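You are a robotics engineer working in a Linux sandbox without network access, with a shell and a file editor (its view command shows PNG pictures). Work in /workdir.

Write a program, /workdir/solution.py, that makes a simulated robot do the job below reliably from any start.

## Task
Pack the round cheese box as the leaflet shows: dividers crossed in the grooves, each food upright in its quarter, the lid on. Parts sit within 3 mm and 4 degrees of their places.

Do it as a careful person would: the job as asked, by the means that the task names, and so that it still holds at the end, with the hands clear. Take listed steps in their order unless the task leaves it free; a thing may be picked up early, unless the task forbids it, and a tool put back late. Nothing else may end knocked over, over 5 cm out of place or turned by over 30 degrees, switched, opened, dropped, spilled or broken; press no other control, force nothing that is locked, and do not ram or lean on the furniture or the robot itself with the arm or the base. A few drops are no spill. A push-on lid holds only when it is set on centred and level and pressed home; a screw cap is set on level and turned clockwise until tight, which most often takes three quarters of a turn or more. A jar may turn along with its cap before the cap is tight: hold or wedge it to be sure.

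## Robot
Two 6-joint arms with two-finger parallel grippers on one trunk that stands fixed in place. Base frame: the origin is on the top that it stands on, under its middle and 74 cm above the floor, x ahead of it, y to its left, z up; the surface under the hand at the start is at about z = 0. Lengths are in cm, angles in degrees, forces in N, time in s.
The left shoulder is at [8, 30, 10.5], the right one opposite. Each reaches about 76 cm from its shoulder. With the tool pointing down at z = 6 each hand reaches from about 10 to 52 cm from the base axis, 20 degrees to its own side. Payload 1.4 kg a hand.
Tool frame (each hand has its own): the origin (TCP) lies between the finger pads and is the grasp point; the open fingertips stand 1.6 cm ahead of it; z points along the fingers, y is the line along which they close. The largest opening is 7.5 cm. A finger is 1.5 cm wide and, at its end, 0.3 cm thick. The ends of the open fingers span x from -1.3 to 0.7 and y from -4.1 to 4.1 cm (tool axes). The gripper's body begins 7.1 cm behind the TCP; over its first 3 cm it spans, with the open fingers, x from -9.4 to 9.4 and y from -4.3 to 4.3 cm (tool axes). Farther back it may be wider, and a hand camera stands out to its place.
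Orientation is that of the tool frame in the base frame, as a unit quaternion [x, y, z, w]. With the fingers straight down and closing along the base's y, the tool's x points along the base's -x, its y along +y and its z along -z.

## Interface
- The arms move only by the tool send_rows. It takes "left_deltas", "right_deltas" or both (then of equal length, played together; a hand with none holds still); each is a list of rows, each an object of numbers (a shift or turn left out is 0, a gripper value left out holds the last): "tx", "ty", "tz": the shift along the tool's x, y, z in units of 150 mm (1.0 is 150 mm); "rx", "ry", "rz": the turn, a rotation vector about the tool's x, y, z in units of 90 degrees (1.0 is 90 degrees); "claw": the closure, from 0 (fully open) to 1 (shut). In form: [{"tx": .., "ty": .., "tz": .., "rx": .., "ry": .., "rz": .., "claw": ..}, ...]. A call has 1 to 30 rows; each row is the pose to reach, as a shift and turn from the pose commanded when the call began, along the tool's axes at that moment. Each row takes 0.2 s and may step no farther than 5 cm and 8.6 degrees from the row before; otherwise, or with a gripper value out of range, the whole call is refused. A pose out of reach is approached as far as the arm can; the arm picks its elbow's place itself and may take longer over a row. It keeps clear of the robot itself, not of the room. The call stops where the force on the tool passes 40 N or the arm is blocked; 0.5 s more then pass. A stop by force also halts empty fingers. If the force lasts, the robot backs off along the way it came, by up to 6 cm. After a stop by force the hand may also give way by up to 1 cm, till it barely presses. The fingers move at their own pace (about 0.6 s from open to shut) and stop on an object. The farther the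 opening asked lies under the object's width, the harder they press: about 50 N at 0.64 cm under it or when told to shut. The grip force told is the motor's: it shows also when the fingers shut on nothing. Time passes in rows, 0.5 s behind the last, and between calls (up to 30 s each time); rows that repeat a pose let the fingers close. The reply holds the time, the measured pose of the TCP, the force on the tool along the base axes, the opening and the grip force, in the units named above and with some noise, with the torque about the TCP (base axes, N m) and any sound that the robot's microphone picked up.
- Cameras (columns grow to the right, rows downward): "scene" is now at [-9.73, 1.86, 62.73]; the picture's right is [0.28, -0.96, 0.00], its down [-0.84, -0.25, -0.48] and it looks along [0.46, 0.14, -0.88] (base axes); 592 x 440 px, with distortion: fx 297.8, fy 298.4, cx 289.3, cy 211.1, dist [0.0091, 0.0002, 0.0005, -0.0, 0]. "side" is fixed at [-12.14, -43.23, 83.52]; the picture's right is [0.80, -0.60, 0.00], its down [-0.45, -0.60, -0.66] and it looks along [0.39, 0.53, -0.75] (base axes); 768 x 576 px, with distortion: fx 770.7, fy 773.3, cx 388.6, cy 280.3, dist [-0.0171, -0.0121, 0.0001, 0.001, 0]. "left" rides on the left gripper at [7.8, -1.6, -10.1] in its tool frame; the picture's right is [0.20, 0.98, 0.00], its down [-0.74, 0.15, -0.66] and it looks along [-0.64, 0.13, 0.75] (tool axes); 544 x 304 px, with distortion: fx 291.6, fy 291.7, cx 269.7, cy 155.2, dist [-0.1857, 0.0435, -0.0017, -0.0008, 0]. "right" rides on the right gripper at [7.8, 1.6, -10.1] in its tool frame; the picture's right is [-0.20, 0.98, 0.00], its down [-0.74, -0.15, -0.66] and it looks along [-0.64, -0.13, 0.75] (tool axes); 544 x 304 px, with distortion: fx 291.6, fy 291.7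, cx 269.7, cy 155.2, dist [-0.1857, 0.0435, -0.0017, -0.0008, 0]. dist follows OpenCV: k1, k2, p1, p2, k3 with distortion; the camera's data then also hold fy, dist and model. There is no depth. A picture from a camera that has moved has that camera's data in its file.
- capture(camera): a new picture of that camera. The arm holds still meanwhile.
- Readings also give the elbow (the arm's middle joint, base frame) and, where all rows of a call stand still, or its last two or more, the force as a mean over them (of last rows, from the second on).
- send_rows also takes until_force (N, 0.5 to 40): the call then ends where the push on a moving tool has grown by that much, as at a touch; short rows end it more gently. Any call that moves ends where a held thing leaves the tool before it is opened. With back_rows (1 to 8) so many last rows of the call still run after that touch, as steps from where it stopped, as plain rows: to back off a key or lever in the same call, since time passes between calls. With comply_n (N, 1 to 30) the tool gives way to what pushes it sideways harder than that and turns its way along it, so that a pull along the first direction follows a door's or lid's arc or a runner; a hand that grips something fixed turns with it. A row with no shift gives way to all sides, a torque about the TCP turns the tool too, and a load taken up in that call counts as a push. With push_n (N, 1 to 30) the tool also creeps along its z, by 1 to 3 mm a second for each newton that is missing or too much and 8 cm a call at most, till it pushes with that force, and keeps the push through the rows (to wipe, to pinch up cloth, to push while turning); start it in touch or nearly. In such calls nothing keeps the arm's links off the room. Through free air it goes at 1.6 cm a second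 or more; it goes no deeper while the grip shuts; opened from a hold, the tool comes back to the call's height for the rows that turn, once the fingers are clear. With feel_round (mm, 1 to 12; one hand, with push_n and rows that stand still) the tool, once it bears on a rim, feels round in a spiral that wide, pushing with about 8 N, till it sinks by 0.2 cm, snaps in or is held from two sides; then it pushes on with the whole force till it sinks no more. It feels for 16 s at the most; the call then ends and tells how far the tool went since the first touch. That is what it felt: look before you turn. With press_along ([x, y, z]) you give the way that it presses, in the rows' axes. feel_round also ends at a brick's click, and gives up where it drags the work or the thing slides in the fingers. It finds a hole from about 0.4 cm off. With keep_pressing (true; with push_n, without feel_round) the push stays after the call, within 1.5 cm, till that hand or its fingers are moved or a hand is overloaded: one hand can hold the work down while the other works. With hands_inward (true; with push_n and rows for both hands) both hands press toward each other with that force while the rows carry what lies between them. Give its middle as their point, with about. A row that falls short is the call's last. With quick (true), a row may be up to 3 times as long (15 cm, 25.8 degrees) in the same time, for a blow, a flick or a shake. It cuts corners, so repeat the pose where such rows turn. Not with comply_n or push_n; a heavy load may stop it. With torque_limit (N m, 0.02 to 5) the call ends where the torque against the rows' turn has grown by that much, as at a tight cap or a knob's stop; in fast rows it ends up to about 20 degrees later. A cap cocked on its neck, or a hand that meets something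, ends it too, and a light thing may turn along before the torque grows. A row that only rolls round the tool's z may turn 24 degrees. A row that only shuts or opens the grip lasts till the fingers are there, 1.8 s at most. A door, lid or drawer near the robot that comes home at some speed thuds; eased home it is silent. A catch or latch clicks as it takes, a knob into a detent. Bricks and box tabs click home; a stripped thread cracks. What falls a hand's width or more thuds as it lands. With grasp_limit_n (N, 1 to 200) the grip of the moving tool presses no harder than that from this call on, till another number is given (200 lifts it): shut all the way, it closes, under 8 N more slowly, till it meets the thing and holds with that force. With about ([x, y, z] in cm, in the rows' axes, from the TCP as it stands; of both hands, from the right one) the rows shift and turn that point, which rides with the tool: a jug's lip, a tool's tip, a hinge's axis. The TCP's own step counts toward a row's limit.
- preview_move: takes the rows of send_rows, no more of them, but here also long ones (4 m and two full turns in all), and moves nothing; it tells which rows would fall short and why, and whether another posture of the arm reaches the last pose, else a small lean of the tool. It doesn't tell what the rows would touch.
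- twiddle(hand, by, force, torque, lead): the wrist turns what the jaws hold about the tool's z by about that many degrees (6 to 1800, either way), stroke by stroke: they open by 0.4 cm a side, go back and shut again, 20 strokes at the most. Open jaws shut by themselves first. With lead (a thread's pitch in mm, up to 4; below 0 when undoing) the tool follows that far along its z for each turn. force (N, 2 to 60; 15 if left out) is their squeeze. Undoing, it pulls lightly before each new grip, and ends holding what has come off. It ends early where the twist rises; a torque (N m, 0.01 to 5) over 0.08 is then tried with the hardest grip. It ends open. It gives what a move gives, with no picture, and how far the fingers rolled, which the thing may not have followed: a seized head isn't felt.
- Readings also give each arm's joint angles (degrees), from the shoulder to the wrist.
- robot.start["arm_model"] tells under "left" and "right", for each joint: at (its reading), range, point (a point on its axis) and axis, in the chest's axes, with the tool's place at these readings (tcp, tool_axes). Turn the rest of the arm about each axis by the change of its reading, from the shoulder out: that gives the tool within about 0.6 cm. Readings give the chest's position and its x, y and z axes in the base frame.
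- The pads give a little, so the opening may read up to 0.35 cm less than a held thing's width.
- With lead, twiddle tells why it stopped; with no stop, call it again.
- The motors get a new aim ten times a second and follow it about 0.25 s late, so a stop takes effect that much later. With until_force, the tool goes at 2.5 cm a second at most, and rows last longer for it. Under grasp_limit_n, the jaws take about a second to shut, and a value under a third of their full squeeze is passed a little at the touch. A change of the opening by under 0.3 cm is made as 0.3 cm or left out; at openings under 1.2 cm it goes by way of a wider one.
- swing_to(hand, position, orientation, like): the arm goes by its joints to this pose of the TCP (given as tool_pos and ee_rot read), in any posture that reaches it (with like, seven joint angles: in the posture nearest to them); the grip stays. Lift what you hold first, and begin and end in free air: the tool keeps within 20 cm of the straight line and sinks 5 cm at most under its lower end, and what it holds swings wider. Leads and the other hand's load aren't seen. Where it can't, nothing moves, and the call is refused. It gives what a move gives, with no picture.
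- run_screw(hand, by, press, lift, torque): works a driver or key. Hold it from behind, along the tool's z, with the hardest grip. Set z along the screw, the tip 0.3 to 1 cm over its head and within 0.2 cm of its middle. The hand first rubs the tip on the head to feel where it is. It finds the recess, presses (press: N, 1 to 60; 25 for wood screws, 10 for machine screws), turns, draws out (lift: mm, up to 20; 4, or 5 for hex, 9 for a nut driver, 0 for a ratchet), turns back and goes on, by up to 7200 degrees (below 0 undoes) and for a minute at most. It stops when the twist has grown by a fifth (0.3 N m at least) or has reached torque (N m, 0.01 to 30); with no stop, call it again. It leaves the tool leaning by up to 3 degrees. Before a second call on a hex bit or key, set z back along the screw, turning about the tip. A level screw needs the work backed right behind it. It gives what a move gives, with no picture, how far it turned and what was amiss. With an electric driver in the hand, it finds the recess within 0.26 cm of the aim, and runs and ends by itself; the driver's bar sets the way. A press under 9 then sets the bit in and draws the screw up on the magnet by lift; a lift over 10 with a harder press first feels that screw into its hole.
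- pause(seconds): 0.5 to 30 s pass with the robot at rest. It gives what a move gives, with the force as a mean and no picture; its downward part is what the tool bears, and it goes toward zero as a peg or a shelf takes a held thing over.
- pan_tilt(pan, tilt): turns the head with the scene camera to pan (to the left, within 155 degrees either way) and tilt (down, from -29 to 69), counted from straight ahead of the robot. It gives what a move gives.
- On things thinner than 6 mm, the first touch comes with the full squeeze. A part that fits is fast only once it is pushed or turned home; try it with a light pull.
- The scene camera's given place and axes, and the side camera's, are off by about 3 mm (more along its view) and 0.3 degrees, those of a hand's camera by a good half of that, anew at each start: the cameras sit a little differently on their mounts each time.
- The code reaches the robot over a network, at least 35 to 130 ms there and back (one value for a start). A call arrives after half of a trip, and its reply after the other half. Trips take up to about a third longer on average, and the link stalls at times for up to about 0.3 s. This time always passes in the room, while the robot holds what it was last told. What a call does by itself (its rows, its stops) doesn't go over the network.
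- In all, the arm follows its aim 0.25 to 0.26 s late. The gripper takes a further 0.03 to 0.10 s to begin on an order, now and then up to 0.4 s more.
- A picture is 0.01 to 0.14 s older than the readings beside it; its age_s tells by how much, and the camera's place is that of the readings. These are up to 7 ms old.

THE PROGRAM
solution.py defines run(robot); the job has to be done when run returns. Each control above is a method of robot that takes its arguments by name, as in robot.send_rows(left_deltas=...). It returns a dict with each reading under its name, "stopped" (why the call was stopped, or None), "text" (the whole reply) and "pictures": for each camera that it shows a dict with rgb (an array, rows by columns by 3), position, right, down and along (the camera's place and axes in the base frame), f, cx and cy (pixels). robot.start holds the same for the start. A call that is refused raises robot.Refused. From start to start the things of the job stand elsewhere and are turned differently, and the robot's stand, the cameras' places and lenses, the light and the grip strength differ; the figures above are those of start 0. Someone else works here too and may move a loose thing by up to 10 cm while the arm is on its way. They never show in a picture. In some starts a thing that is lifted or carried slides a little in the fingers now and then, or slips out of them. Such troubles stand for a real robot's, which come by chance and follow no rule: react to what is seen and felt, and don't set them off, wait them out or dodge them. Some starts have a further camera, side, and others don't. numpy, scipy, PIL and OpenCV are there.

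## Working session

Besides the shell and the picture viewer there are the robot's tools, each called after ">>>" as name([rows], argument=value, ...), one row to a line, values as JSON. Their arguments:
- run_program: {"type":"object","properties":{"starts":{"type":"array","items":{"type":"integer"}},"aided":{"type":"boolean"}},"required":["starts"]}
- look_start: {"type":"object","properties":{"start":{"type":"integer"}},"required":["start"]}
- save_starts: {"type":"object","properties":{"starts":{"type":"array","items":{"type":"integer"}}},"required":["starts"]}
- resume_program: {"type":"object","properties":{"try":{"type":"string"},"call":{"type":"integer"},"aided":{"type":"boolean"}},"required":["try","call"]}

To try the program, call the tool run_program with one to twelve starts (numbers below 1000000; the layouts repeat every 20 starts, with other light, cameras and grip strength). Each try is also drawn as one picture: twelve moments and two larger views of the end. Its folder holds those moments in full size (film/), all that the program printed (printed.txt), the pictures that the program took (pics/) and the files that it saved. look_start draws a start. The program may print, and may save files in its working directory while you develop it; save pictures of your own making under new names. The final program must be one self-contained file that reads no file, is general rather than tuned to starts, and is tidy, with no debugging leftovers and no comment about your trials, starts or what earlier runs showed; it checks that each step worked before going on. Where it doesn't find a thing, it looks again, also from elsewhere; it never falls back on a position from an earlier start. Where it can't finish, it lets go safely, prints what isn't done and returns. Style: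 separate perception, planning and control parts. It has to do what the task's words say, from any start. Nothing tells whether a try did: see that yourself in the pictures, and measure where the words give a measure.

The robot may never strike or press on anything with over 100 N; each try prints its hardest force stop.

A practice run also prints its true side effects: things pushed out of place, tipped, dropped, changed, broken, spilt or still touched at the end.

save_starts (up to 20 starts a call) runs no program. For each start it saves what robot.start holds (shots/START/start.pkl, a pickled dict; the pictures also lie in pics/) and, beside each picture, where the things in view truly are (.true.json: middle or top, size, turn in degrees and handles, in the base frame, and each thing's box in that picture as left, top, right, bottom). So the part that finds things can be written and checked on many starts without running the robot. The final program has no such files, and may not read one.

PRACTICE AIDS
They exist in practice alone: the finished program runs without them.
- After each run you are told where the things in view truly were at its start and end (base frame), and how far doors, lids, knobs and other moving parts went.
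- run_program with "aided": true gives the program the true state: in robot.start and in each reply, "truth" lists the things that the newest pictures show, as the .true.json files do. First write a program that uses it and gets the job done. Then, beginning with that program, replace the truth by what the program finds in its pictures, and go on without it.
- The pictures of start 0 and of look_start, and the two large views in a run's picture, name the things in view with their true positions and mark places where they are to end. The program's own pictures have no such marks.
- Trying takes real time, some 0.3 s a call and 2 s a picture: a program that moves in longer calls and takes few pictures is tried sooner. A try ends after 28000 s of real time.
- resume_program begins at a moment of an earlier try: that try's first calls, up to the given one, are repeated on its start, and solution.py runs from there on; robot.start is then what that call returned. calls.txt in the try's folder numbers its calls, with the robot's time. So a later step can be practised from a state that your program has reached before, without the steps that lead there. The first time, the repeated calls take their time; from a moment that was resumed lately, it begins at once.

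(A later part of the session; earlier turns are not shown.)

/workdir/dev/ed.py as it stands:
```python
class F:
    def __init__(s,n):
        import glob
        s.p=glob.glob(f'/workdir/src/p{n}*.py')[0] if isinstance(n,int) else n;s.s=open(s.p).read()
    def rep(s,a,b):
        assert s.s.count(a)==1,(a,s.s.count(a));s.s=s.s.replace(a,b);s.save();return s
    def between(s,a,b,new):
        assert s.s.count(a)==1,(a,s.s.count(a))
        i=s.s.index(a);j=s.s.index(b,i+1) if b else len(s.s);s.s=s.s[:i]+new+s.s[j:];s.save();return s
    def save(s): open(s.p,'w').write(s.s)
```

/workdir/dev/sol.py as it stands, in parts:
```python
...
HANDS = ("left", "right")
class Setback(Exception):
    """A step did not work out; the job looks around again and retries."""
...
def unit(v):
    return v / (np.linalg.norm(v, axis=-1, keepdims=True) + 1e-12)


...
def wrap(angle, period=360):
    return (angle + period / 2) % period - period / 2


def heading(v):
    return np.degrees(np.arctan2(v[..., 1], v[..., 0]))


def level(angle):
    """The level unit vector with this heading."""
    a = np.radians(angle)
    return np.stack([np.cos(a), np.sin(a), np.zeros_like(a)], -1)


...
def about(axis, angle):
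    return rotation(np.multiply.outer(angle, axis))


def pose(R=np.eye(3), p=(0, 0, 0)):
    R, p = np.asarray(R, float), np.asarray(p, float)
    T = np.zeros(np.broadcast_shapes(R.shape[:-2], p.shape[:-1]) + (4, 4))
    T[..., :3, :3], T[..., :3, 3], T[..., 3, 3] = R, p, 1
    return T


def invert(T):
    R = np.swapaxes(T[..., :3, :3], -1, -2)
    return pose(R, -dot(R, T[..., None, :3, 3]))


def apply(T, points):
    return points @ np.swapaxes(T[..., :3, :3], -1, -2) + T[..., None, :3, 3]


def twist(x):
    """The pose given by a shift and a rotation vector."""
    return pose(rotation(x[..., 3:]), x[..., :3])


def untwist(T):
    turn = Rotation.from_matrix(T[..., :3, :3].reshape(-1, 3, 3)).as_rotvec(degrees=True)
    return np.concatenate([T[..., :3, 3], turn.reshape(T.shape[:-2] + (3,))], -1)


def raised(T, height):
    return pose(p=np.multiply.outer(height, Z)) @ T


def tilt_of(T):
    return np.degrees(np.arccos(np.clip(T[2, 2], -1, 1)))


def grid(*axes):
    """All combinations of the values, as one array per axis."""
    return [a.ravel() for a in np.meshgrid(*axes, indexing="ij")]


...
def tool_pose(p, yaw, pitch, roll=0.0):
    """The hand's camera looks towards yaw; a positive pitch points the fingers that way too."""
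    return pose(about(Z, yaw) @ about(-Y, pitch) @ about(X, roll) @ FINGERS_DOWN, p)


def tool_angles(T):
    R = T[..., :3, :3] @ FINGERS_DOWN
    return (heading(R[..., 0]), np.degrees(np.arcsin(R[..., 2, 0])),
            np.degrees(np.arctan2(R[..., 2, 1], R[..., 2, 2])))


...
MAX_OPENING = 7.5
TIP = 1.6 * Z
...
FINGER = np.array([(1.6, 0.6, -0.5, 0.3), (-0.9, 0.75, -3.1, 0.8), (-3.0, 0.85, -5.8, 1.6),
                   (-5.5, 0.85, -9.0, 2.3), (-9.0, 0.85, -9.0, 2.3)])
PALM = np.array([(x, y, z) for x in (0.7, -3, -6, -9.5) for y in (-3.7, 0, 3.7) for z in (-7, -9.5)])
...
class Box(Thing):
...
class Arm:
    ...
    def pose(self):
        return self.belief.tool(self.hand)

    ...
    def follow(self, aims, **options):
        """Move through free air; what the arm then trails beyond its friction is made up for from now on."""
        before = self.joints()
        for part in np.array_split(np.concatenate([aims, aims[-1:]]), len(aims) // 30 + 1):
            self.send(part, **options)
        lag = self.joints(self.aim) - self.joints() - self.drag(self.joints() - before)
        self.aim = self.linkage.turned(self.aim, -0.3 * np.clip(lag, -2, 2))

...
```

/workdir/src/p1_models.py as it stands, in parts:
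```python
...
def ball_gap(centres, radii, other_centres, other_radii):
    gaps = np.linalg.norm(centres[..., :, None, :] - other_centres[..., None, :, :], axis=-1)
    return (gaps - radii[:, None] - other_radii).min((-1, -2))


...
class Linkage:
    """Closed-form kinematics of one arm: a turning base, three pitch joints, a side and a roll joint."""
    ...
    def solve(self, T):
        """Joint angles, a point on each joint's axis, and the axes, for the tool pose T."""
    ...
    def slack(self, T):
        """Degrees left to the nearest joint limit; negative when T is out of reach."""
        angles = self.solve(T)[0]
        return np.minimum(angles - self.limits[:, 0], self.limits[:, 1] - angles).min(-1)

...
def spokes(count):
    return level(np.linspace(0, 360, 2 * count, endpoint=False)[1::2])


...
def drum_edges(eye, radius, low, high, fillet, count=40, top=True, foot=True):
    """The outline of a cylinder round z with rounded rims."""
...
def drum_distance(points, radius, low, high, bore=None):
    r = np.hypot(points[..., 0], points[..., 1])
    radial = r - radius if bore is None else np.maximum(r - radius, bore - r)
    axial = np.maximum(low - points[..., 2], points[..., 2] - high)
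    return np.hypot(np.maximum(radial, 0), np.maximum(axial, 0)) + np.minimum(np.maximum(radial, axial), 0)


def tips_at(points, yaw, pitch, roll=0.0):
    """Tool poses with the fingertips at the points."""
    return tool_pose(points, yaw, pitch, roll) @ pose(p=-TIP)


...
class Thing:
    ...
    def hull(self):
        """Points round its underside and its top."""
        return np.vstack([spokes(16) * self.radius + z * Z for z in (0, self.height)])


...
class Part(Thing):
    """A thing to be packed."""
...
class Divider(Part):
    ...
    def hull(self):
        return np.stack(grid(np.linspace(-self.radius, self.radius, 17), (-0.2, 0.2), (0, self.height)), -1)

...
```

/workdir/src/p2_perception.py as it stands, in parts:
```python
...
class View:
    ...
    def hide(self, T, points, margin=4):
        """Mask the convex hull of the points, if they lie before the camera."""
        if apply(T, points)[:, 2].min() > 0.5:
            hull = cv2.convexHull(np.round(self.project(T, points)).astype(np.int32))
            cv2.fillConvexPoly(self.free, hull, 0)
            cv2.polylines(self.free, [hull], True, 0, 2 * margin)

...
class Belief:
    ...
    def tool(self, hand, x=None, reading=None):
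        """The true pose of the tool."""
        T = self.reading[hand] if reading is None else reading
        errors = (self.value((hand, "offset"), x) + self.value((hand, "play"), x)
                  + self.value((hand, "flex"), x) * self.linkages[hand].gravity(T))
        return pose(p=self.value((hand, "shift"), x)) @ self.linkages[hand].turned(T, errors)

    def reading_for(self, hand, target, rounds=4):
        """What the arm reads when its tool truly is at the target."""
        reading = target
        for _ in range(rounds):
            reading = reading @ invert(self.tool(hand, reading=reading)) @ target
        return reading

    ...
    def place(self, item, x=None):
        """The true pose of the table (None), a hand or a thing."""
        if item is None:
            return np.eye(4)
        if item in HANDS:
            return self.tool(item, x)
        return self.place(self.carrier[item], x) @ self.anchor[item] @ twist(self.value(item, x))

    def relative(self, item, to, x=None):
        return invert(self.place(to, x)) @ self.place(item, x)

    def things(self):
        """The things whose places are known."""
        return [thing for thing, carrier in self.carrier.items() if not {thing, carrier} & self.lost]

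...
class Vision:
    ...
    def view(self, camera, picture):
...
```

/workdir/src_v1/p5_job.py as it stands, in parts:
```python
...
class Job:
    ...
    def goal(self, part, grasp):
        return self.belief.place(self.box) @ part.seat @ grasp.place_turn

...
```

```bash
cd /workdir/dev
cat > edit7.py <<'E'
from ed import F
f=F(1)
f.between('def finger_corners(z, opening):','class Linkage:','''def finger_section(z):
    return (np.interp(z, FINGER[::-1, 0], FINGER[::-1, k]) for k in (1, 2, 3))


def finger_corners(z, opening):
    """Corners of both fingers' cross sections at the heights z, indexed [finger, height, corner]."""
    back, front, thick = finger_section(z)
    return np.array([[(x, side * (opening / 2 + y), z) for x in (back, front) for y in (0 * z, thick)]
                     for side in (-1, 1)]).transpose(0, 3, 1, 2)


def finger_edges(opening):
    return finger_corners(np.r_[np.arange(1.6, -4, -0.25), -4.5, -5.5], opening).reshape(-1, 3)


def finger_distance(points, opening):
    """Signed distance from the fingers, of points in the tool frame."""
    x, y, z = np.moveaxis(points, -1, 0)
    back, front, thick = finger_section(z)
    out = np.abs(y) - opening / 2
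    return np.maximum.reduce([x - back, 0.7 * (front - x), -out, out - thick, z - TIP[2]])


''')
f.between('    def links(self, T):','# ====','''    def links(self, T):
        """Centres and radii of a chain of balls that covers the arm up to its wrist."""
        points = self.solve(T)[1]
        chain = [(points[..., 0, :] + 6 * Z, 5.5)]
        for a, b, count, radius in ((1, 2, 5, 4.8), (2, 3, 5, 4.5), (3, 4, 2, 4.0)):
            chain += [(points[..., a, :] + (points[..., b, :] - points[..., a, :]) * k / count, radius)
                      for k in range(count)]
        chain.append((points[..., 4, :], 4.0))
        return np.stack([c for c, _ in chain], -2), np.array([r for _, r in chain])

    def housing(self, T):
        """Balls that cover the hand's motor, its camera and its palm."""
        camera = self.mount[:3, 3]
        centres = np.vstack([self.wrist + 5.5 * Z, camera * (0.4, 0.5, 1.1), camera, PALM])
        return apply(T, centres), np.r_[3.5, 2.0, 2.3, np.full(len(PALM), 0.8)]

    def self_gap(self, T):
        """From the hand to its own shoulder and upper arm; the robot won't go where this is negative."""
        (centres, radii), (hand, sizes) = self.links(T), self.housing(T)
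        return ball_gap(hand, sizes + 0.4 * (sizes > 1), centres[..., self.UPPER_ARM, :], radii[self.UPPER_ARM])

    def balls(self, T, fingers=np.zeros((0, 3))):
        """The links and the housing, and these points on the fingers."""
        centres, radii = zip(self.links(T), self.housing(T), (apply(T, fingers), np.zeros(len(fingers))))
        return np.concatenate(centres, -2), np.concatenate(radii)


''')
f.rep('''    UPPER_ARM, WHOLE_ARM, HAND = slice(0, 6), slice(0, -4), slice(-3, None)  # parts of the chain of links
''','''    UPPER_ARM = slice(0, 6)  # of the chain of links
''')
f.between('# Tool poses in a part','class Part(','''# Tool poses in a part's frame to choose from, how well each holds it, its width there and the force to use.
Grips = namedtuple("Grips", "poses merits width squeeze")


''')
f.rep('''    squeeze = 0.0      # of the grip
''','')
f.rep('''    radius, height, width, symmetry, squeeze = 8.2, 4.4, 0.4, 180, 40''','''    radius, height, width, symmetry = 8.2, 4.4, 0.4, 180''')
f.rep('''self.height - depth], 0, pitch), merits, self.width)

    def rescue_grips(self):
        """From one''','''self.height - depth], 0, pitch), merits, self.width, 40)

    def rescue_grips(self):
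        """From one''')
f.rep('np.tile(-np.abs(pitch - 5) / 40, 2), self.height)','np.tile(-np.abs(pitch - 5) / 40, 2), self.height, 12)')
f.rep('''        self.width, self.squeeze = 2 * radius, squeeze
''','''        self.squeeze = squeeze
''')
f.rep('''        return Grips(tips_at(np.c_[shift, 0 * shift, self.height - depth], 0, pitch), merits, self.width)
''','''        poses = tips_at(np.c_[shift, 0 * shift, self.height - depth], 0, pitch)
        return Grips(poses, merits, 2 * self.radius, self.squeeze)
''')
f.between('''        """Across its middle, from any side."""''','class Jar','''        """Across its middle, from the side or from below, which leaves its top free."""
        pitch = np.arange(120.0, 286, 5)
        poses = tips_at(self.height / 2 * Z, 0, pitch) @ pose(p=0.8 * Z)
        return Grips(poses, -np.abs(pitch - 210) / 200, 2 * self.radius, self.squeeze)


''')
f.rep('''    name, radius, height, width, squeeze = "lid", 9.14, 4.0, 2.54, 40''','''    name, radius, height = "lid", 9.14, 4.0''')
f.rep('top, knob_foot = 1.62, 2.5','top, knob_foot, knob_radius = 1.62, 2.5, 1.27')
f.rep('drum_edges(eye, self.width / 2, self.knob_foot','drum_edges(eye, self.knob_radius, self.knob_foot')
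f.rep('drum_distance(points, self.width / 2, 0, self.height))','drum_distance(points, self.knob_radius, 0, self.height))')
f.rep('spokes(8) * self.width / 2 + self.height * Z])','spokes(8) * self.knob_radius + self.height * Z])')
f.rep('-np.abs(pitch - 18) / 60, self.width)','-np.abs(pitch - 18) / 60, 2 * self.knob_radius, 40)')

f=F(2)
f.between('            centres, radii = belief.linkages[hand].links(belief.tool(hand))','        return view','''            centres, radii = belief.linkages[hand].balls(belief.tool(hand))
            shown = radii > (4 if hand == camera else 1)
            for centre, radius in zip(apply(world, centres)[shown], radii[shown]):
                view.hide(pose(p=centre), spokes(12) * radius * 0.9, 1)
''')
E
python edit7.py
cat > ../src/p3_planning.py <<'E'
# ======================================================================================
# Planning
# ======================================================================================

HEADROOM = 1.4
CARRY_HEIGHT = Box.height + HEADROOM  # of the lowest point of a hand or of what it carries
JOINT_MARGIN = 4
STAND_OFF = 7  # from which one hand comes in to take a part from the other

Grasp = namedtuple("Grasp", "hand grip turn width squeeze score")


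def other_hand(hand):
    return HANDS[hand == HANDS[0]]


def mast_distance(points):
    """The head's mast stands at the origin and leans back."""
    return np.minimum(drum_distance(points, 7.0, 0, 11),
                      drum_distance(points + np.multiply.outer(points[..., 2], 0.1 * X), 4.0, 0, 70))


def lowest(thing, T):
    return apply(T, thing.hull())[..., 2].min()


def blend(count):
    """Fractions of a move, easing in and out; the largest step is about 1.5 / count."""
    s = np.arange(1, count + 1) / count
    return s * s * (3 - 2 * s)


def straight(start, end, step):
    """Poses along a straight line, no more than step apart."""
    move = untwist(invert(start) @ end)
    count = int(1.5 * max(np.linalg.norm(move[:3]) / step, np.linalg.norm(move[3:]) / 4)) + 1
    return start @ twist(np.outer(blend(count), move))


class Planner:
    """Chooses poses and routes for the hands, from the belief."""

    def __init__(self, belief):
        self.belief, self.linkages = belief, belief.linkages
        self.random = np.random.default_rng(0)
        self.variety = 0.0  # how freely it departs from the best choice, which may have failed before

    def rest_pose(self, hand):
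        """Out of the other arm's way and of the head's view, without swinging out to the right."""
        yaw, reach, height, pitch = (108, 40, 15, 20) if hand == "left" else (0, 24, 30, 50)
        return tool_pose(self.linkages[hand].base + reach * level(yaw) + height * Z, yaw, pitch)

    def nearest_hand(self, point):
        return min(HANDS, key=lambda hand: np.linalg.norm(point - self.linkages[hand].base))

    def free_height(self):
        """The height above which nothing is in the way."""
        belief = self.belief
        tops = [apply(belief.place(thing), thing.hull())[:, 2].max() for thing in belief.things()
                if isinstance(thing, Part) and belief.carrier[thing] not in HANDS]
        return max([Box.height, *tops]) + HEADROOM

    def distance(self, points, ignore=()):
        """From the points to the nearest thing."""
        nearest = np.minimum(points[..., 2], mast_distance(points))
        for thing in self.belief.things():
            if thing not in ignore:
                nearest = np.minimum(nearest, thing.distance(apply(invert(self.belief.place(thing)), points)))
        return nearest

    def arm_gap(self, hand, T, other_pose, fingers=finger_edges(MAX_OPENING)[::9]):
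        return ball_gap(*self.linkages[hand].balls(T, fingers),
                        *self.linkages[other_hand(hand)].balls(other_pose, fingers))

    def clearance(self, hand, T, opening, ignore=()):
        """The least gap from the arm, its foot left out, to the things that it doesn't hold."""
        centres, radii = self.linkages[hand].balls(T, finger_edges(opening))
        return (self.distance(centres[..., 1:, :], [*ignore, self.belief.load(hand)]) - radii[1:]).min(-1)

    def freedom(self, hand, T):
        """Positive where the arm can take the true pose T; 1 or more where it can with ease."""
        linkage, reading = self.linkages[hand], self.belief.reading_for(hand, T, rounds=1)
        return np.minimum((linkage.slack(reading) - JOINT_MARGIN) / 12, linkage.self_gap(reading) / 2)

    def strain(self, hand, T):
        """How far the wrist is turned from straight, where the arm is known best."""
        angles = self.linkages[hand].solve(T)[0]
        return np.abs(angles[..., 5]) / 300 + np.abs(angles[..., 4]) / 100

    def opening(self, hand, T, part, width):
        """How wide to open round the part at the tool pose T, sharing the room with its surroundings."""
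        plays = np.linspace(*part.play, 8)
        room = [min(play / 2, self.clearance(hand, T, width + play, [part]) + 0.05) for play in plays]
        return width + plays[np.argmax(room)]

    def rate(self, hand, part, place, grips, width):
        """How well the hand can grip or release the part at the place, in each of its turns; -inf if not."""
        T = place @ part.turns() @ grips[..., None, :, :]
        lifted = raised(T, CARRY_HEIGHT - lowest(part, place))
        freedom = np.minimum(self.freedom(hand, T), self.freedom(hand, lifted))
        score, able = np.full(freedom.shape, -np.inf), freedom > 0
        if able.any():
            T = T[able]
            gap = self.clearance(hand, T, width + part.play[0], [part])
            apart = self.arm_gap(hand, T, self.rest_pose(other_hand(hand)))
            rating = (2 * np.minimum(gap / 0.5, 1) + 0.5 * np.minimum(gap, 1.5) + np.minimum(freedom[able], 1)
                      - self.strain(hand, T) + self.variety * self.random.random(len(T)))
            score[able] = np.where((gap > -0.1) & (apart > 2.5), rating, -np.inf)
        return score

    def best_grasp(self, part, start, grips, onward):
        """The best of the grips with either hand, or None; onward(hand) rates them for what is to follow."""
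        options = []
        for hand in HANDS:
            pick = self.rate(hand, part, start, grips.poses, grips.width)
            scores = grips.merits + pick.max(1) + onward(hand)
            k = scores.argmax()
            if np.isfinite(scores[k]):
                turn = part.turns()[pick[k].argmax()]
                options.append(Grasp(hand, grips.poses[k], turn, grips.width, grips.squeeze, scores[k]))
        return max(options, default=None, key=lambda grasp: grasp.score)

    def grasp(self, part, start, goal):
        """The best way to take the part from the start to the goal with one grip, or None."""
        grips = part.grips()
        return self.best_grasp(part, start, grips,
                               lambda hand: self.rate(hand, part, goal, grips.poses, grips.width).max(1))

    def rescue(self, part, goal):
        """The best way to pick the part up at all, or None; rather with the hand that is far from the goal."""
        start, last = self.belief.place(part), self.nearest_hand(goal[:3, 3])
        grips = part.rescue_grips() if tilt_of(start) > 45 else part.grips()
        return self.best_grasp(part, start, grips, lambda hand: 1.5 * (hand != last))

    def turn_for(self, part, goal):
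        """The best of its equal turns in which to bring the held part to the goal, or None."""
        hand = self.belief.carrier[part]
        scores = self.rate(hand, part, goal, self.belief.relative(hand, part), self.belief.opening[hand])
        return part.turns()[scores.argmax()] if np.isfinite(scores.max()) else None

    def relay(self, part, goal, spots):
        """One of the spots to which a hand can bring the part, for another grip to take it on; or None."""
        here = self.belief.place(part)
        ring = spots[:, None] + 2 * Z + np.vstack([spokes(12) * (part.radius + 1), spokes(6) * part.radius / 2])
        spots = spots[self.distance(ring, [part]).min(1) > 1.5]
        reach = np.max([np.linalg.norm(spots - self.linkages[hand].base, axis=1) for hand in HANDS], 0)
        for spot in spots[np.argsort(reach)][:40:5]:
            between = pose(about(Z, heading(here[:, 0])), spot)
            held = self.belief.carrier[part] in HANDS
            first = self.turn_for(part, between) if held else self.grasp(part, here, between)
            if first is not None and (goal is None or self.grasp(part, between, goal)):
                return between
        return None

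    def hand_gap(self, hand, T, opening):
        """How far the hand keeps from the other one, when it is at T in that one's tool frame."""
        other, span = other_hand(hand), self.belief.opening[other_hand(hand)]
        return np.minimum.reduce([
            finger_distance(apply(T, finger_edges(opening)), span).min(-1),
            finger_distance(apply(invert(T), finger_edges(span)), opening).min(-1),
            ball_gap(*self.linkages[hand].housing(T), *self.linkages[other].housing(np.eye(4))) - 2])

    def offers(self, hand):
        """Some poses in which the hand can hold its load out between the arms."""
        x, y, z, yaw, pitch, roll = self.random.uniform((20, -12, 11, -90, -20, -70), (42, 12, 22, 90, 70, 70), (5000, 6)).T
        spot = np.c_[x, y, z]
        T = tool_pose(spot, heading(spot - self.linkages[hand].base) + yaw, pitch, roll)
        T = T[np.minimum(self.freedom(hand, T), self.freedom(hand, T @ pose(p=-STAND_OFF * Z))) > 0.6]
        load = self.belief.load(hand)
        low = apply(T @ self.belief.relative(load, hand), load.hull())[..., 2].min(-1)
        return T[(low > self.free_height()) & (self.clearance(hand, T, MAX_OPENING) > 2.5)]

    def meeting(self, part, goal):
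        """Where to hold out the part, and the grasp with which the other hand takes it on towards the goal."""
        giver, grips, turns = self.belief.carrier[part], part.grips(), part.turns()
        taker, offers = other_hand(giver), self.offers(giver)
        onward = np.maximum(self.rate(taker, part, goal, grips.poses, grips.width).max(1), -5)
        takes = self.belief.relative(part, giver) @ turns @ grips.poses[:, None]
        gap = self.hand_gap(taker, takes, grips.width + part.play[1])
        scores = (grips.merits + onward)[:, None] + 2 * np.minimum(gap, 1.2) + 0.2 * self.random.random(gap.shape)
        for k, turn in np.argwhere(gap > 0.3)[np.argsort(-scores[gap > 0.3])][:20]:
            T = offers @ takes[k, turn]
            ease = np.minimum(self.freedom(taker, T), self.freedom(taker, T @ pose(p=-STAND_OFF * Z)))
            able = (ease > 0.6) & (np.abs(tool_angles(T)[1]) < 72)
            T, offer, ease = T[able], offers[able], ease[able]
            apart = np.minimum(self.arm_gap(taker, T, offer, np.zeros((0, 3))), self.clearance(taker, T, MAX_OPENING))
            rating = (np.minimum(ease, 1.5) + np.minimum(apart, 4) / 2 - T[:, 2, 3] / 15
                      - self.strain(taker, T) - self.strain(giver, offer))
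            if (apart > 2.2).any():
                grasp = Grasp(taker, grips.poses[k], turns[turn], grips.width, grips.squeeze, scores[k, turn])
                return offer[np.where(apart > 2.2, rating, -np.inf).argmax()], grasp
        raise Setback(f"the {part.name} can't be brought to its place")

    def viewpoint(self, hand, target, distance, turn, pitch):
        """A tool pose whose camera sees the target beside the fingers, as near to the wish as may be; or None.

        turn is the wished heading of the view, counted from that of the target from the arm's base.
        """
        linkage = self.linkages[hand]
        yaw = heading(target - linkage.base) + turn
        yaws, pitches, distances = grid(yaw + np.arange(-100.0, 101, 10), pitch + np.arange(-15.0, 21, 5),
                                        distance * np.array([0.9, 1, 1.12, 1.25, 1.4]))
        T = tool_pose((0, 0, 0), yaws, pitches)
        camera = T @ linkage.mount
        T[:, :3, 3] = target - camera[:, :3, 3] - distances[:, None] * (camera[:, :3, :3] @ unit(Z - 0.24 * Y))
        cost = (np.abs(yaws - yaw) / 40 + np.abs(pitches - pitch) / 20 + 4 * np.abs(distances / distance - 1)
                + self.variety * self.random.random(len(T)))
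        able = (self.freedom(hand, T) > 0.4) & (T[:, 2, 3] > self.free_height() + TIP[2])
        T, cost = T[able], cost[able]
        links, sizes = linkage.links(T)
        share = np.linspace(0.1, 1, 7)
        sight = (T @ linkage.mount)[:, None, :3, 3] * (1 - share[:, None]) + np.outer(share, target)
        able = ((self.clearance(hand, T, MAX_OPENING) > 1.5)
                & (self.arm_gap(hand, T, self.belief.tool(other_hand(hand))) > 3.5)
                & (ball_gap(sight, share * distance / 4, links[:, Linkage.UPPER_ARM], sizes[Linkage.UPPER_ARM]) > 0))
        return T[able][cost[able].argmin()] if able.any() else None

    def route(self, hand, end, step):
        """Poses from the hand's place to the end, sweeping round the arm's base, over or past the things."""
        belief, linkage = self.belief, self.linkages[hand]

        def polar(T):
            out, (yaw, pitch, roll) = T[:3, 3] - linkage.base, tool_angles(T)
            return np.array([heading(out), np.hypot(*out[:2]), out[2], wrap(yaw - heading(out)), pitch, roll])

        def poses(c):
            p = linkage.base + level(c[:, 0]) * c[:, 1:2] + np.outer(c[:, 2], Z)
            return tool_pose(p, c[:, 0] + c[:, 3], c[:, 4], c[:, 5])

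        a, b, load = polar(belief.tool(hand)), polar(end), belief.load(hand)
        best = None
        for out, up, lean in ((0, 0, 0), (0, 4, 0), (-7, 0, 0), (7, 0, 0), (-7, 5, 0), (7, 5, 0), (0, 9, 15),
                              (-14, 5, 10), (12, 9, 15)):
            def path(s, detour=np.array([0, out, up, 0, 0 if load else lean, 0])):
                return poses(a + np.outer(s, b - a) + np.outer(np.sin(np.pi * s), detour))

            T = path(np.linspace(0, 1, 31))
            margins = [self.clearance(hand, T, belief.opening[hand]) - 1.2,
                       self.arm_gap(hand, T, belief.tool(other_hand(hand))) - 3,
                       3 * (self.freedom(hand, T) - 0.25)]
            if load:
                margins.append(self.distance(apply(T @ belief.relative(load, hand), load.hull()), [load]).min(-1) - 1)
            short = sum(min(0, m.min() - min(0, m[0], m[-1])) for m in margins)
            if best is None or short > best[0] + 0.1:
                best = short, path, T
            if short > -0.1:
                break
        short, path, T = best
        if short < -1.2:
            raise Setback(f"there is no clear route for the {hand} hand")
        moves = untwist(invert(T[:-1]) @ T[1:])
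        pace = max(np.linalg.norm(moves[:, :3], axis=1).max() / step, np.linalg.norm(moves[:, 3:], axis=1).max() / 7)
        return path(blend(int(1.5 * 30 * pace) + 2))


E
```

```text
(no output)
```

```bash
cd /workdir/runs; for r in 012_start40 012_start42 012_start44 012_start47 012_start49 012_start53; do echo == $r; awk '/place_fitting lid/{p=1} p' $r/dev.txt | grep -A7 "> push" | grep -v "PIC\|obs box" | cut -c1-230; grep "PACKED lid" $r/dev.txt; done
```

```text
== 012_start40
   > push [28.06 15.19 4.84]y-32.1 p19.9 r-0.3 20
    #193 t365 l 16 rows {'until_force': 20}  rd [27.81 15.41 7.63]y-32.5 p17.7 r-1.7 F [-2 1 -1] w 2.46 38.2 stopped in row 13 (left hand): the force on the tool changed by as much as was asked; the commanded pose now lies on the 
     obs lid ok n197 q0.77 c0.69 off [-0.05 -0.01 0.09] [-0.0 0.1 0.0] est [-0.16 -0.13 6.44] tilt0.2 err [-0.12 -0.03 0.04] tilt0
   > let_go lid box
    > open 4.54
     #195 t366 l 2 rows  0.3946666666666666 rd [27.86 15.43 7.55]y-32.3 p17.4 r-1.8 F [-2 1 -1] w 4.56 0.1  
 PACKED lid [0.23 0.12 0.21] est [-0.21 -0.09 6.52] tilt0.2 err [-0.17 -0.00 0.12] tilt0
== 012_start42
   > push [27.58 15.70 4.66]y-27.5 p7.6 r0.7 20
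    #271 t625 l 16 rows {'until_force': 20}  rd [27.12 15.63 7.80]y-30.0 p8.0 r0.6 F [-1 3 1] w 2.5 34.8 stopped in row 13 (left hand): the force on the tool changed by as much as was asked; the commanded pose now lies on the row'
     obs lid ok n194 q0.80 c0.69 off [0.03 -0.00 0.02] [-0.0 -0.5 -0.0] est [-0.12 -0.23 6.49] tilt0.2 err [-0.00 -0.22 0.09] tilt0
   > let_go lid box
    > open 4.54
     #273 t627 l 2 rows  0.3946666666666666 rd [27.24 15.61 7.81]y-30.0 p7.7 r0.9 F [-1 2 -0] w 4.49 0.1  
 PACKED lid [0.25 0.11 0.57] est [-0.06 -0.26 6.51] tilt0.6 err [-0.04 -0.14 0.11] tilt0
== 012_start44
   > push [27.02 16.62 4.69]y-22.0 p19.7 r-0.1 20
    #266 t562 l 16 rows {'until_force': 20}  rd [27.09 16.93 7.53]y-24.1 p19.4 r-1.5 F [-1 1 -0] w 2.5 32.1 stopped in row 12 (left hand): the force on the tool changed by as much as was asked; the commanded pose now lies on the r
     obs lid ok n204 q0.80 c0.64 off [-0.03 -0.00 0.01] [-0.0 0.7 0.0] est [-0.06 0.01 6.50] tilt0.3 err [-0.04 -0.07 0.10] tilt0
   > let_go lid box
    > open 4.54
     #268 t564 l 2 rows  0.3946666666666666 rd [27.22 16.81 7.55]y-24.1 p18.4 r-1.5 F [-0 1 1] w 4.56 0.0  
 PACKED lid [0.09 0.13 0.35] est [-0.10 0.01 6.53] tilt0.4 err [-0.07 -0.08 0.13] tilt0
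== 012_start47
   > push [27.24 30.74 4.90]y4.1 p19.3 r-0.1 20
    #182 t314 l 16 rows {'until_force': 20}  rd [27.18 30.52 7.57]y4.2 p17.7 r-0.8 F [-3 0 -2] w 2.5 31.6 stopped in row 12 (left hand): the force on the tool changed by as much as was asked; the commanded pose now lies on the row
     obs lid ok n202 q0.77 c0.67 off [-0.13 -0.00 0.21] [0.0 1.1 -0.0] est [-0.18 -1.48 6.48] tilt0.0 err [-0.20 -1.38 0.08] tilt0
   > slide [28.46 30.36 9.72]y4.1 p20.4 r-0.2
    #184 t316 l 4 rows   rd [28.39 30.10 9.34]y4.1 p17.2 r-0.8 F [-4 1 -4] w 2.5 32.1  
--
   > push [27.48 30.70 3.02]y4.1 p20.2 r-0.2 30
    #189 t322 l 21 rows {'until_force': 30}  rd [27.37 30.42 7.46]y4.0 p18.5 r-1.1 F [-3 -0 2] w 2.5 32.7 stopped in row 15 (left hand): the force on the tool changed by as much as was asked; the commanded pose now lies on the row
     obs lid ok n205 q0.79 c0.67 off [-0.09 0.01 0.06] [0.0 1.2 0.0] est [-0.00 -0.23 6.48] tilt0.3 err [-0.10 -0.25 0.08] tilt0
   > let_go lid box
    > open 4.54
     #191 t324 l 2 rows  0.3946666666666666 rd [27.58 30.32 7.51]y4.0 p18.3 r-1.3 F [-0 -1 2] w 4.56 0.0  
 PACKED lid [0.23 0.10 0.28] est [-0.08 -0.22 6.50] tilt0.3 err [-0.08 -0.22 0.10] tilt0
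== 012_start49
   > push [31.32 12.44 4.72]y-39.0 p19.8 r-0.2 20
    #195 t369 l 16 rows {'until_force': 20}  rd [31.40 12.33 7.75]y-39.4 p20.7 r-1.2 F [-2 1 0] w 2.48 38.4 stopped in row 14 (left hand): the force on the tool changed by as much as was asked; the commanded pose now lies on the r
     obs lid ok n218 q0.84 c0.70 off [-0.09 -0.02 0.02] [-0.1 1.8 0.0] est [0.06 -0.01 6.49] tilt0.2 err [0.06 0.01 0.09] tilt0
   > let_go lid box
    > open 4.54
     #197 t371 l 2 rows  0.3946666666666666 rd [31.49 12.31 7.60]y-39.4 p19.4 r-1.3 F [-1 1 -1] w 4.56 0.0  
 PACKED lid [0.07 0.14 0.34] est [0.06 0.01 6.54] tilt0.3 err [0.07 0.03 0.14] tilt0
== 012_start53
   > push [21.84 20.57 4.57]y-9.2 p14.5 r-0.3 20
    #236 t437 l 16 rows {'until_force': 20}  rd [21.86 20.45 7.88]y-7.2 p15.1 r-0.9 F [-2 1 1] w 2.5 39.1 stopped in row 12 (left hand): the force on the tool changed by as much as was asked; the commanded pose now lies on the row
     obs lid ok n198 q0.85 c0.58 off [-0.04 0.00 0.02] [0.0 0.8 -0.0] est [-0.02 0.03 6.50] tilt0.4 err [-0.02 -0.07 0.10] tilt0
   > let_go lid box
    > open 4.54
     #238 t439 l 2 rows  0.3946666666666666 rd [21.89 20.40 7.83]y-7.3 p14.7 r-0.7 F [-0 1 0] w 4.56 0.1  
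 PACKED lid [0.01 0.11 0.10] est [-0.01 0.01 6.51] tilt0.1 err [-0.02 -0.19 0.11] tilt0
```

```bash
cd /workdir/runs; awk '/place_fitting lid/{p=1} p' 012_start47/dev.txt | grep -v "^(" | cut -c1-200 | head -70
```

```text
  > place_fitting lid [0.00 0.00 0.00]y-75.0 p0.0 r180.0
   > travel [27.20 30.73 10.65]y4.1 p19.8 r-0.1
    #175 t307 l 19 rows   rd [27.16 30.53 10.03]y3.8 p17.1 r-0.6 F [1 2 0] w 2.46 31.5  
   PIC 63 left #176
     obs box out of view
     obs lid ok n202 q0.78 c0.66 off [0.01 -0.01 -0.19] [0.0 -0.5 -0.0] est [-0.05 -0.19 8.72] tilt0.5 err [0.03 -0.08 0.12] tilt0
   PIC 64 scene #177
     obs box ok n127 q0.66 c0.43 off [-0.02 0.00 0.10] [-0.1 -0.1 -0.0] est [27.77 30.77 2.79] tilt0.0 yaw-101.0 TRUE [27.7 30.7 2.8] yaw-101.0
   > slide [27.23 30.74 9.94]y4.1 p19.3 r-0.1
    #178 t309 l 2 rows   rd [27.30 30.52 9.34]y3.9 p16.4 r-0.7 F [-0 -0 0] w 2.46 31.6  
   PIC 65 left #179
     obs box out of view
     obs lid ok n202 q0.80 c0.66 off [-0.00 -0.00 0.00] [0.0 0.0 -0.0] est [-0.08 -0.07 8.01] tilt0.3 err [0.04 -0.15 0.11] tilt0
   PIC 66 scene #180
     obs box ok n100 q0.74 c0.41 off [0.03 0.06 0.08] [-0.1 -0.1 -0.0] est [27.77 30.77 2.80] tilt0.0 yaw-101.0 TRUE [27.7 30.7 2.8] yaw-101.0
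     obs lid ok n225 q0.75 c0.87 off [-0.00 -0.04 0.01] [-0.0 -0.2 -0.0] est [-0.06 -0.06 8.01] tilt0.2 err [0.06 -0.14 0.11] tilt0
   > settle [27.24 30.74 9.94]y4.1 p19.3 r-0.1 0.07
    > slide [27.24 30.74 9.94]y4.1 p19.3 r-0.1 1.0
     #181 t311 l 2 rows   rd [27.30 30.48 9.36]y4.0 p16.4 r-0.7 F [1 1 -1] w 2.46 31.3  
     settled [0.00 -0.00 -0.08] [-0.2 0.2 0.0]
   > push [27.24 30.74 4.90]y4.1 p19.3 r-0.1 20
    #182 t314 l 16 rows {'until_force': 20}  rd [27.18 30.52 7.57]y4.2 p17.7 r-0.8 F [-3 0 -2] w 2.5 31.6 stopped in row 12 (left hand): the force on the tool changed by as much as was asked; the comm
   PIC 67 left #183
     obs box ok n25 q0.52 c0.96 off [0.16 1.25 0.01] [0.0 -0.0 -0.0] est [28.93 30.38 2.79] tilt0.0 yaw-101.0 TRUE [27.7 30.7 2.8] yaw-101.0
     obs lid ok n202 q0.77 c0.67 off [-0.13 -0.00 0.21] [0.0 1.1 -0.0] est [-0.18 -1.48 6.48] tilt0.0 err [-0.20 -1.38 0.08] tilt0
   > slide [28.46 30.36 9.72]y4.1 p20.4 r-0.2
    #184 t316 l 4 rows   rd [28.39 30.10 9.34]y4.1 p17.2 r-0.8 F [-4 1 -4] w 2.5 32.1  
   PIC 68 left #185
     obs box out of view
     obs lid ok n202 q0.77 c0.65 off [0.02 0.00 0.00] [0.0 -0.4 -0.0] est [0.01 -0.22 8.24] tilt0.3 err [-0.07 -1.36 0.04] tilt0
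   PIC 69 scene #186
     obs box ok n100 q0.64 c0.41 off [-0.09 -1.10 0.10] [0.0 -0.1 -0.0] est [27.95 30.72 2.79] tilt0.0 yaw-101.0 TRUE [27.7 30.7 2.8] yaw-101.0
     obs lid ok n225 q0.83 c0.86 off [0.10 0.01 0.05] [-0.1 -0.7 0.0] est [0.15 0.83 8.26] tilt0.2 err [0.07 -0.31 0.06] tilt0
   > settle [27.48 30.70 9.72]y4.1 p20.2 r-0.2 0.07
    > slide [27.48 30.70 9.72]y4.1 p20.2 r-0.2 1.0
     #187 t318 l 3 rows   rd [27.63 30.47 9.43]y4.2 p17.5 r-0.8 F [2 -1 -1] w 2.5 32.1  
    > slide [27.48 30.70 9.72]y4.1 p20.2 r-0.2 1.0
     #188 t318 l 2 rows   rd [27.53 30.40 9.31]y3.8 p17.5 r-0.8 F [1 -0 0] w 2.5 32.1  
     settled [-0.01 -0.03 0.12] [-0.0 0.0 0.2]
   > push [27.48 30.70 3.02]y4.1 p20.2 r-0.2 30
    #189 t322 l 21 rows {'until_force': 30}  rd [27.37 30.42 7.46]y4.0 p18.5 r-1.1 F [-3 -0 2] w 2.5 32.7 stopped in row 15 (left hand): the force on the tool changed by as much as was asked; the comm
   PIC 70 left #190
     obs box out of view
     obs lid ok n205 q0.79 c0.67 off [-0.09 0.01 0.06] [0.0 1.2 0.0] est [-0.00 -0.23 6.48] tilt0.3 err [-0.10 -0.25 0.08] tilt0
   > let_go lid box
    > open 4.54
     #191 t324 l 2 rows  0.3946666666666666 rd [27.58 30.32 7.51]y4.0 p18.3 r-1.3 F [-0 -1 2] w 4.56 0.0  
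    > slide [27.52 30.60 8.80]y4.0 p20.9 r-0.6
     #192 t325 l 3 rows   rd [27.84 30.32 8.35]y4.5 p18.4 r-1.8 F [-1 -1 -2] w 4.56 0.0  
   PIC 71 left #193
     obs box out of view
     obs lid ok n212 q0.77 c0.80 off [0.05 0.10 0.03] [0.4 -0.4 -0.0] est [-0.08 -0.22 6.50] tilt0.3 err [-0.08 -0.22 0.10] tilt0
 PACKED lid [0.23 0.10 0.28] est [-0.08 -0.22 6.50] tilt0.3 err [-0.08 -0.22 0.10] tilt0
 > travel [-6.36 68.03 15.00]y108.0 p20.0 r0.0
  #194 t330 l 18 rows   rd [28.37 66.63 20.35]y61.0 p32.7 r-1.1 F [-3 -6 -6] w 4.56 0.0  
  #195 t334 l 17 rows   rd [-4.99 67.14 14.25]y108.0 p17.2 r-0.7 F [-0 2 1] w 4.56 0.0  
 PIC 72 scene #196
   obs lid ok n367 q0.77 c0.82 off [-0.05 -0.08 0.03] [-0.0 0.0 -0.0] est [-0.04 -0.20 6.49] tilt0.2 err [-0.03 -0.20 0.09] tilt0
```

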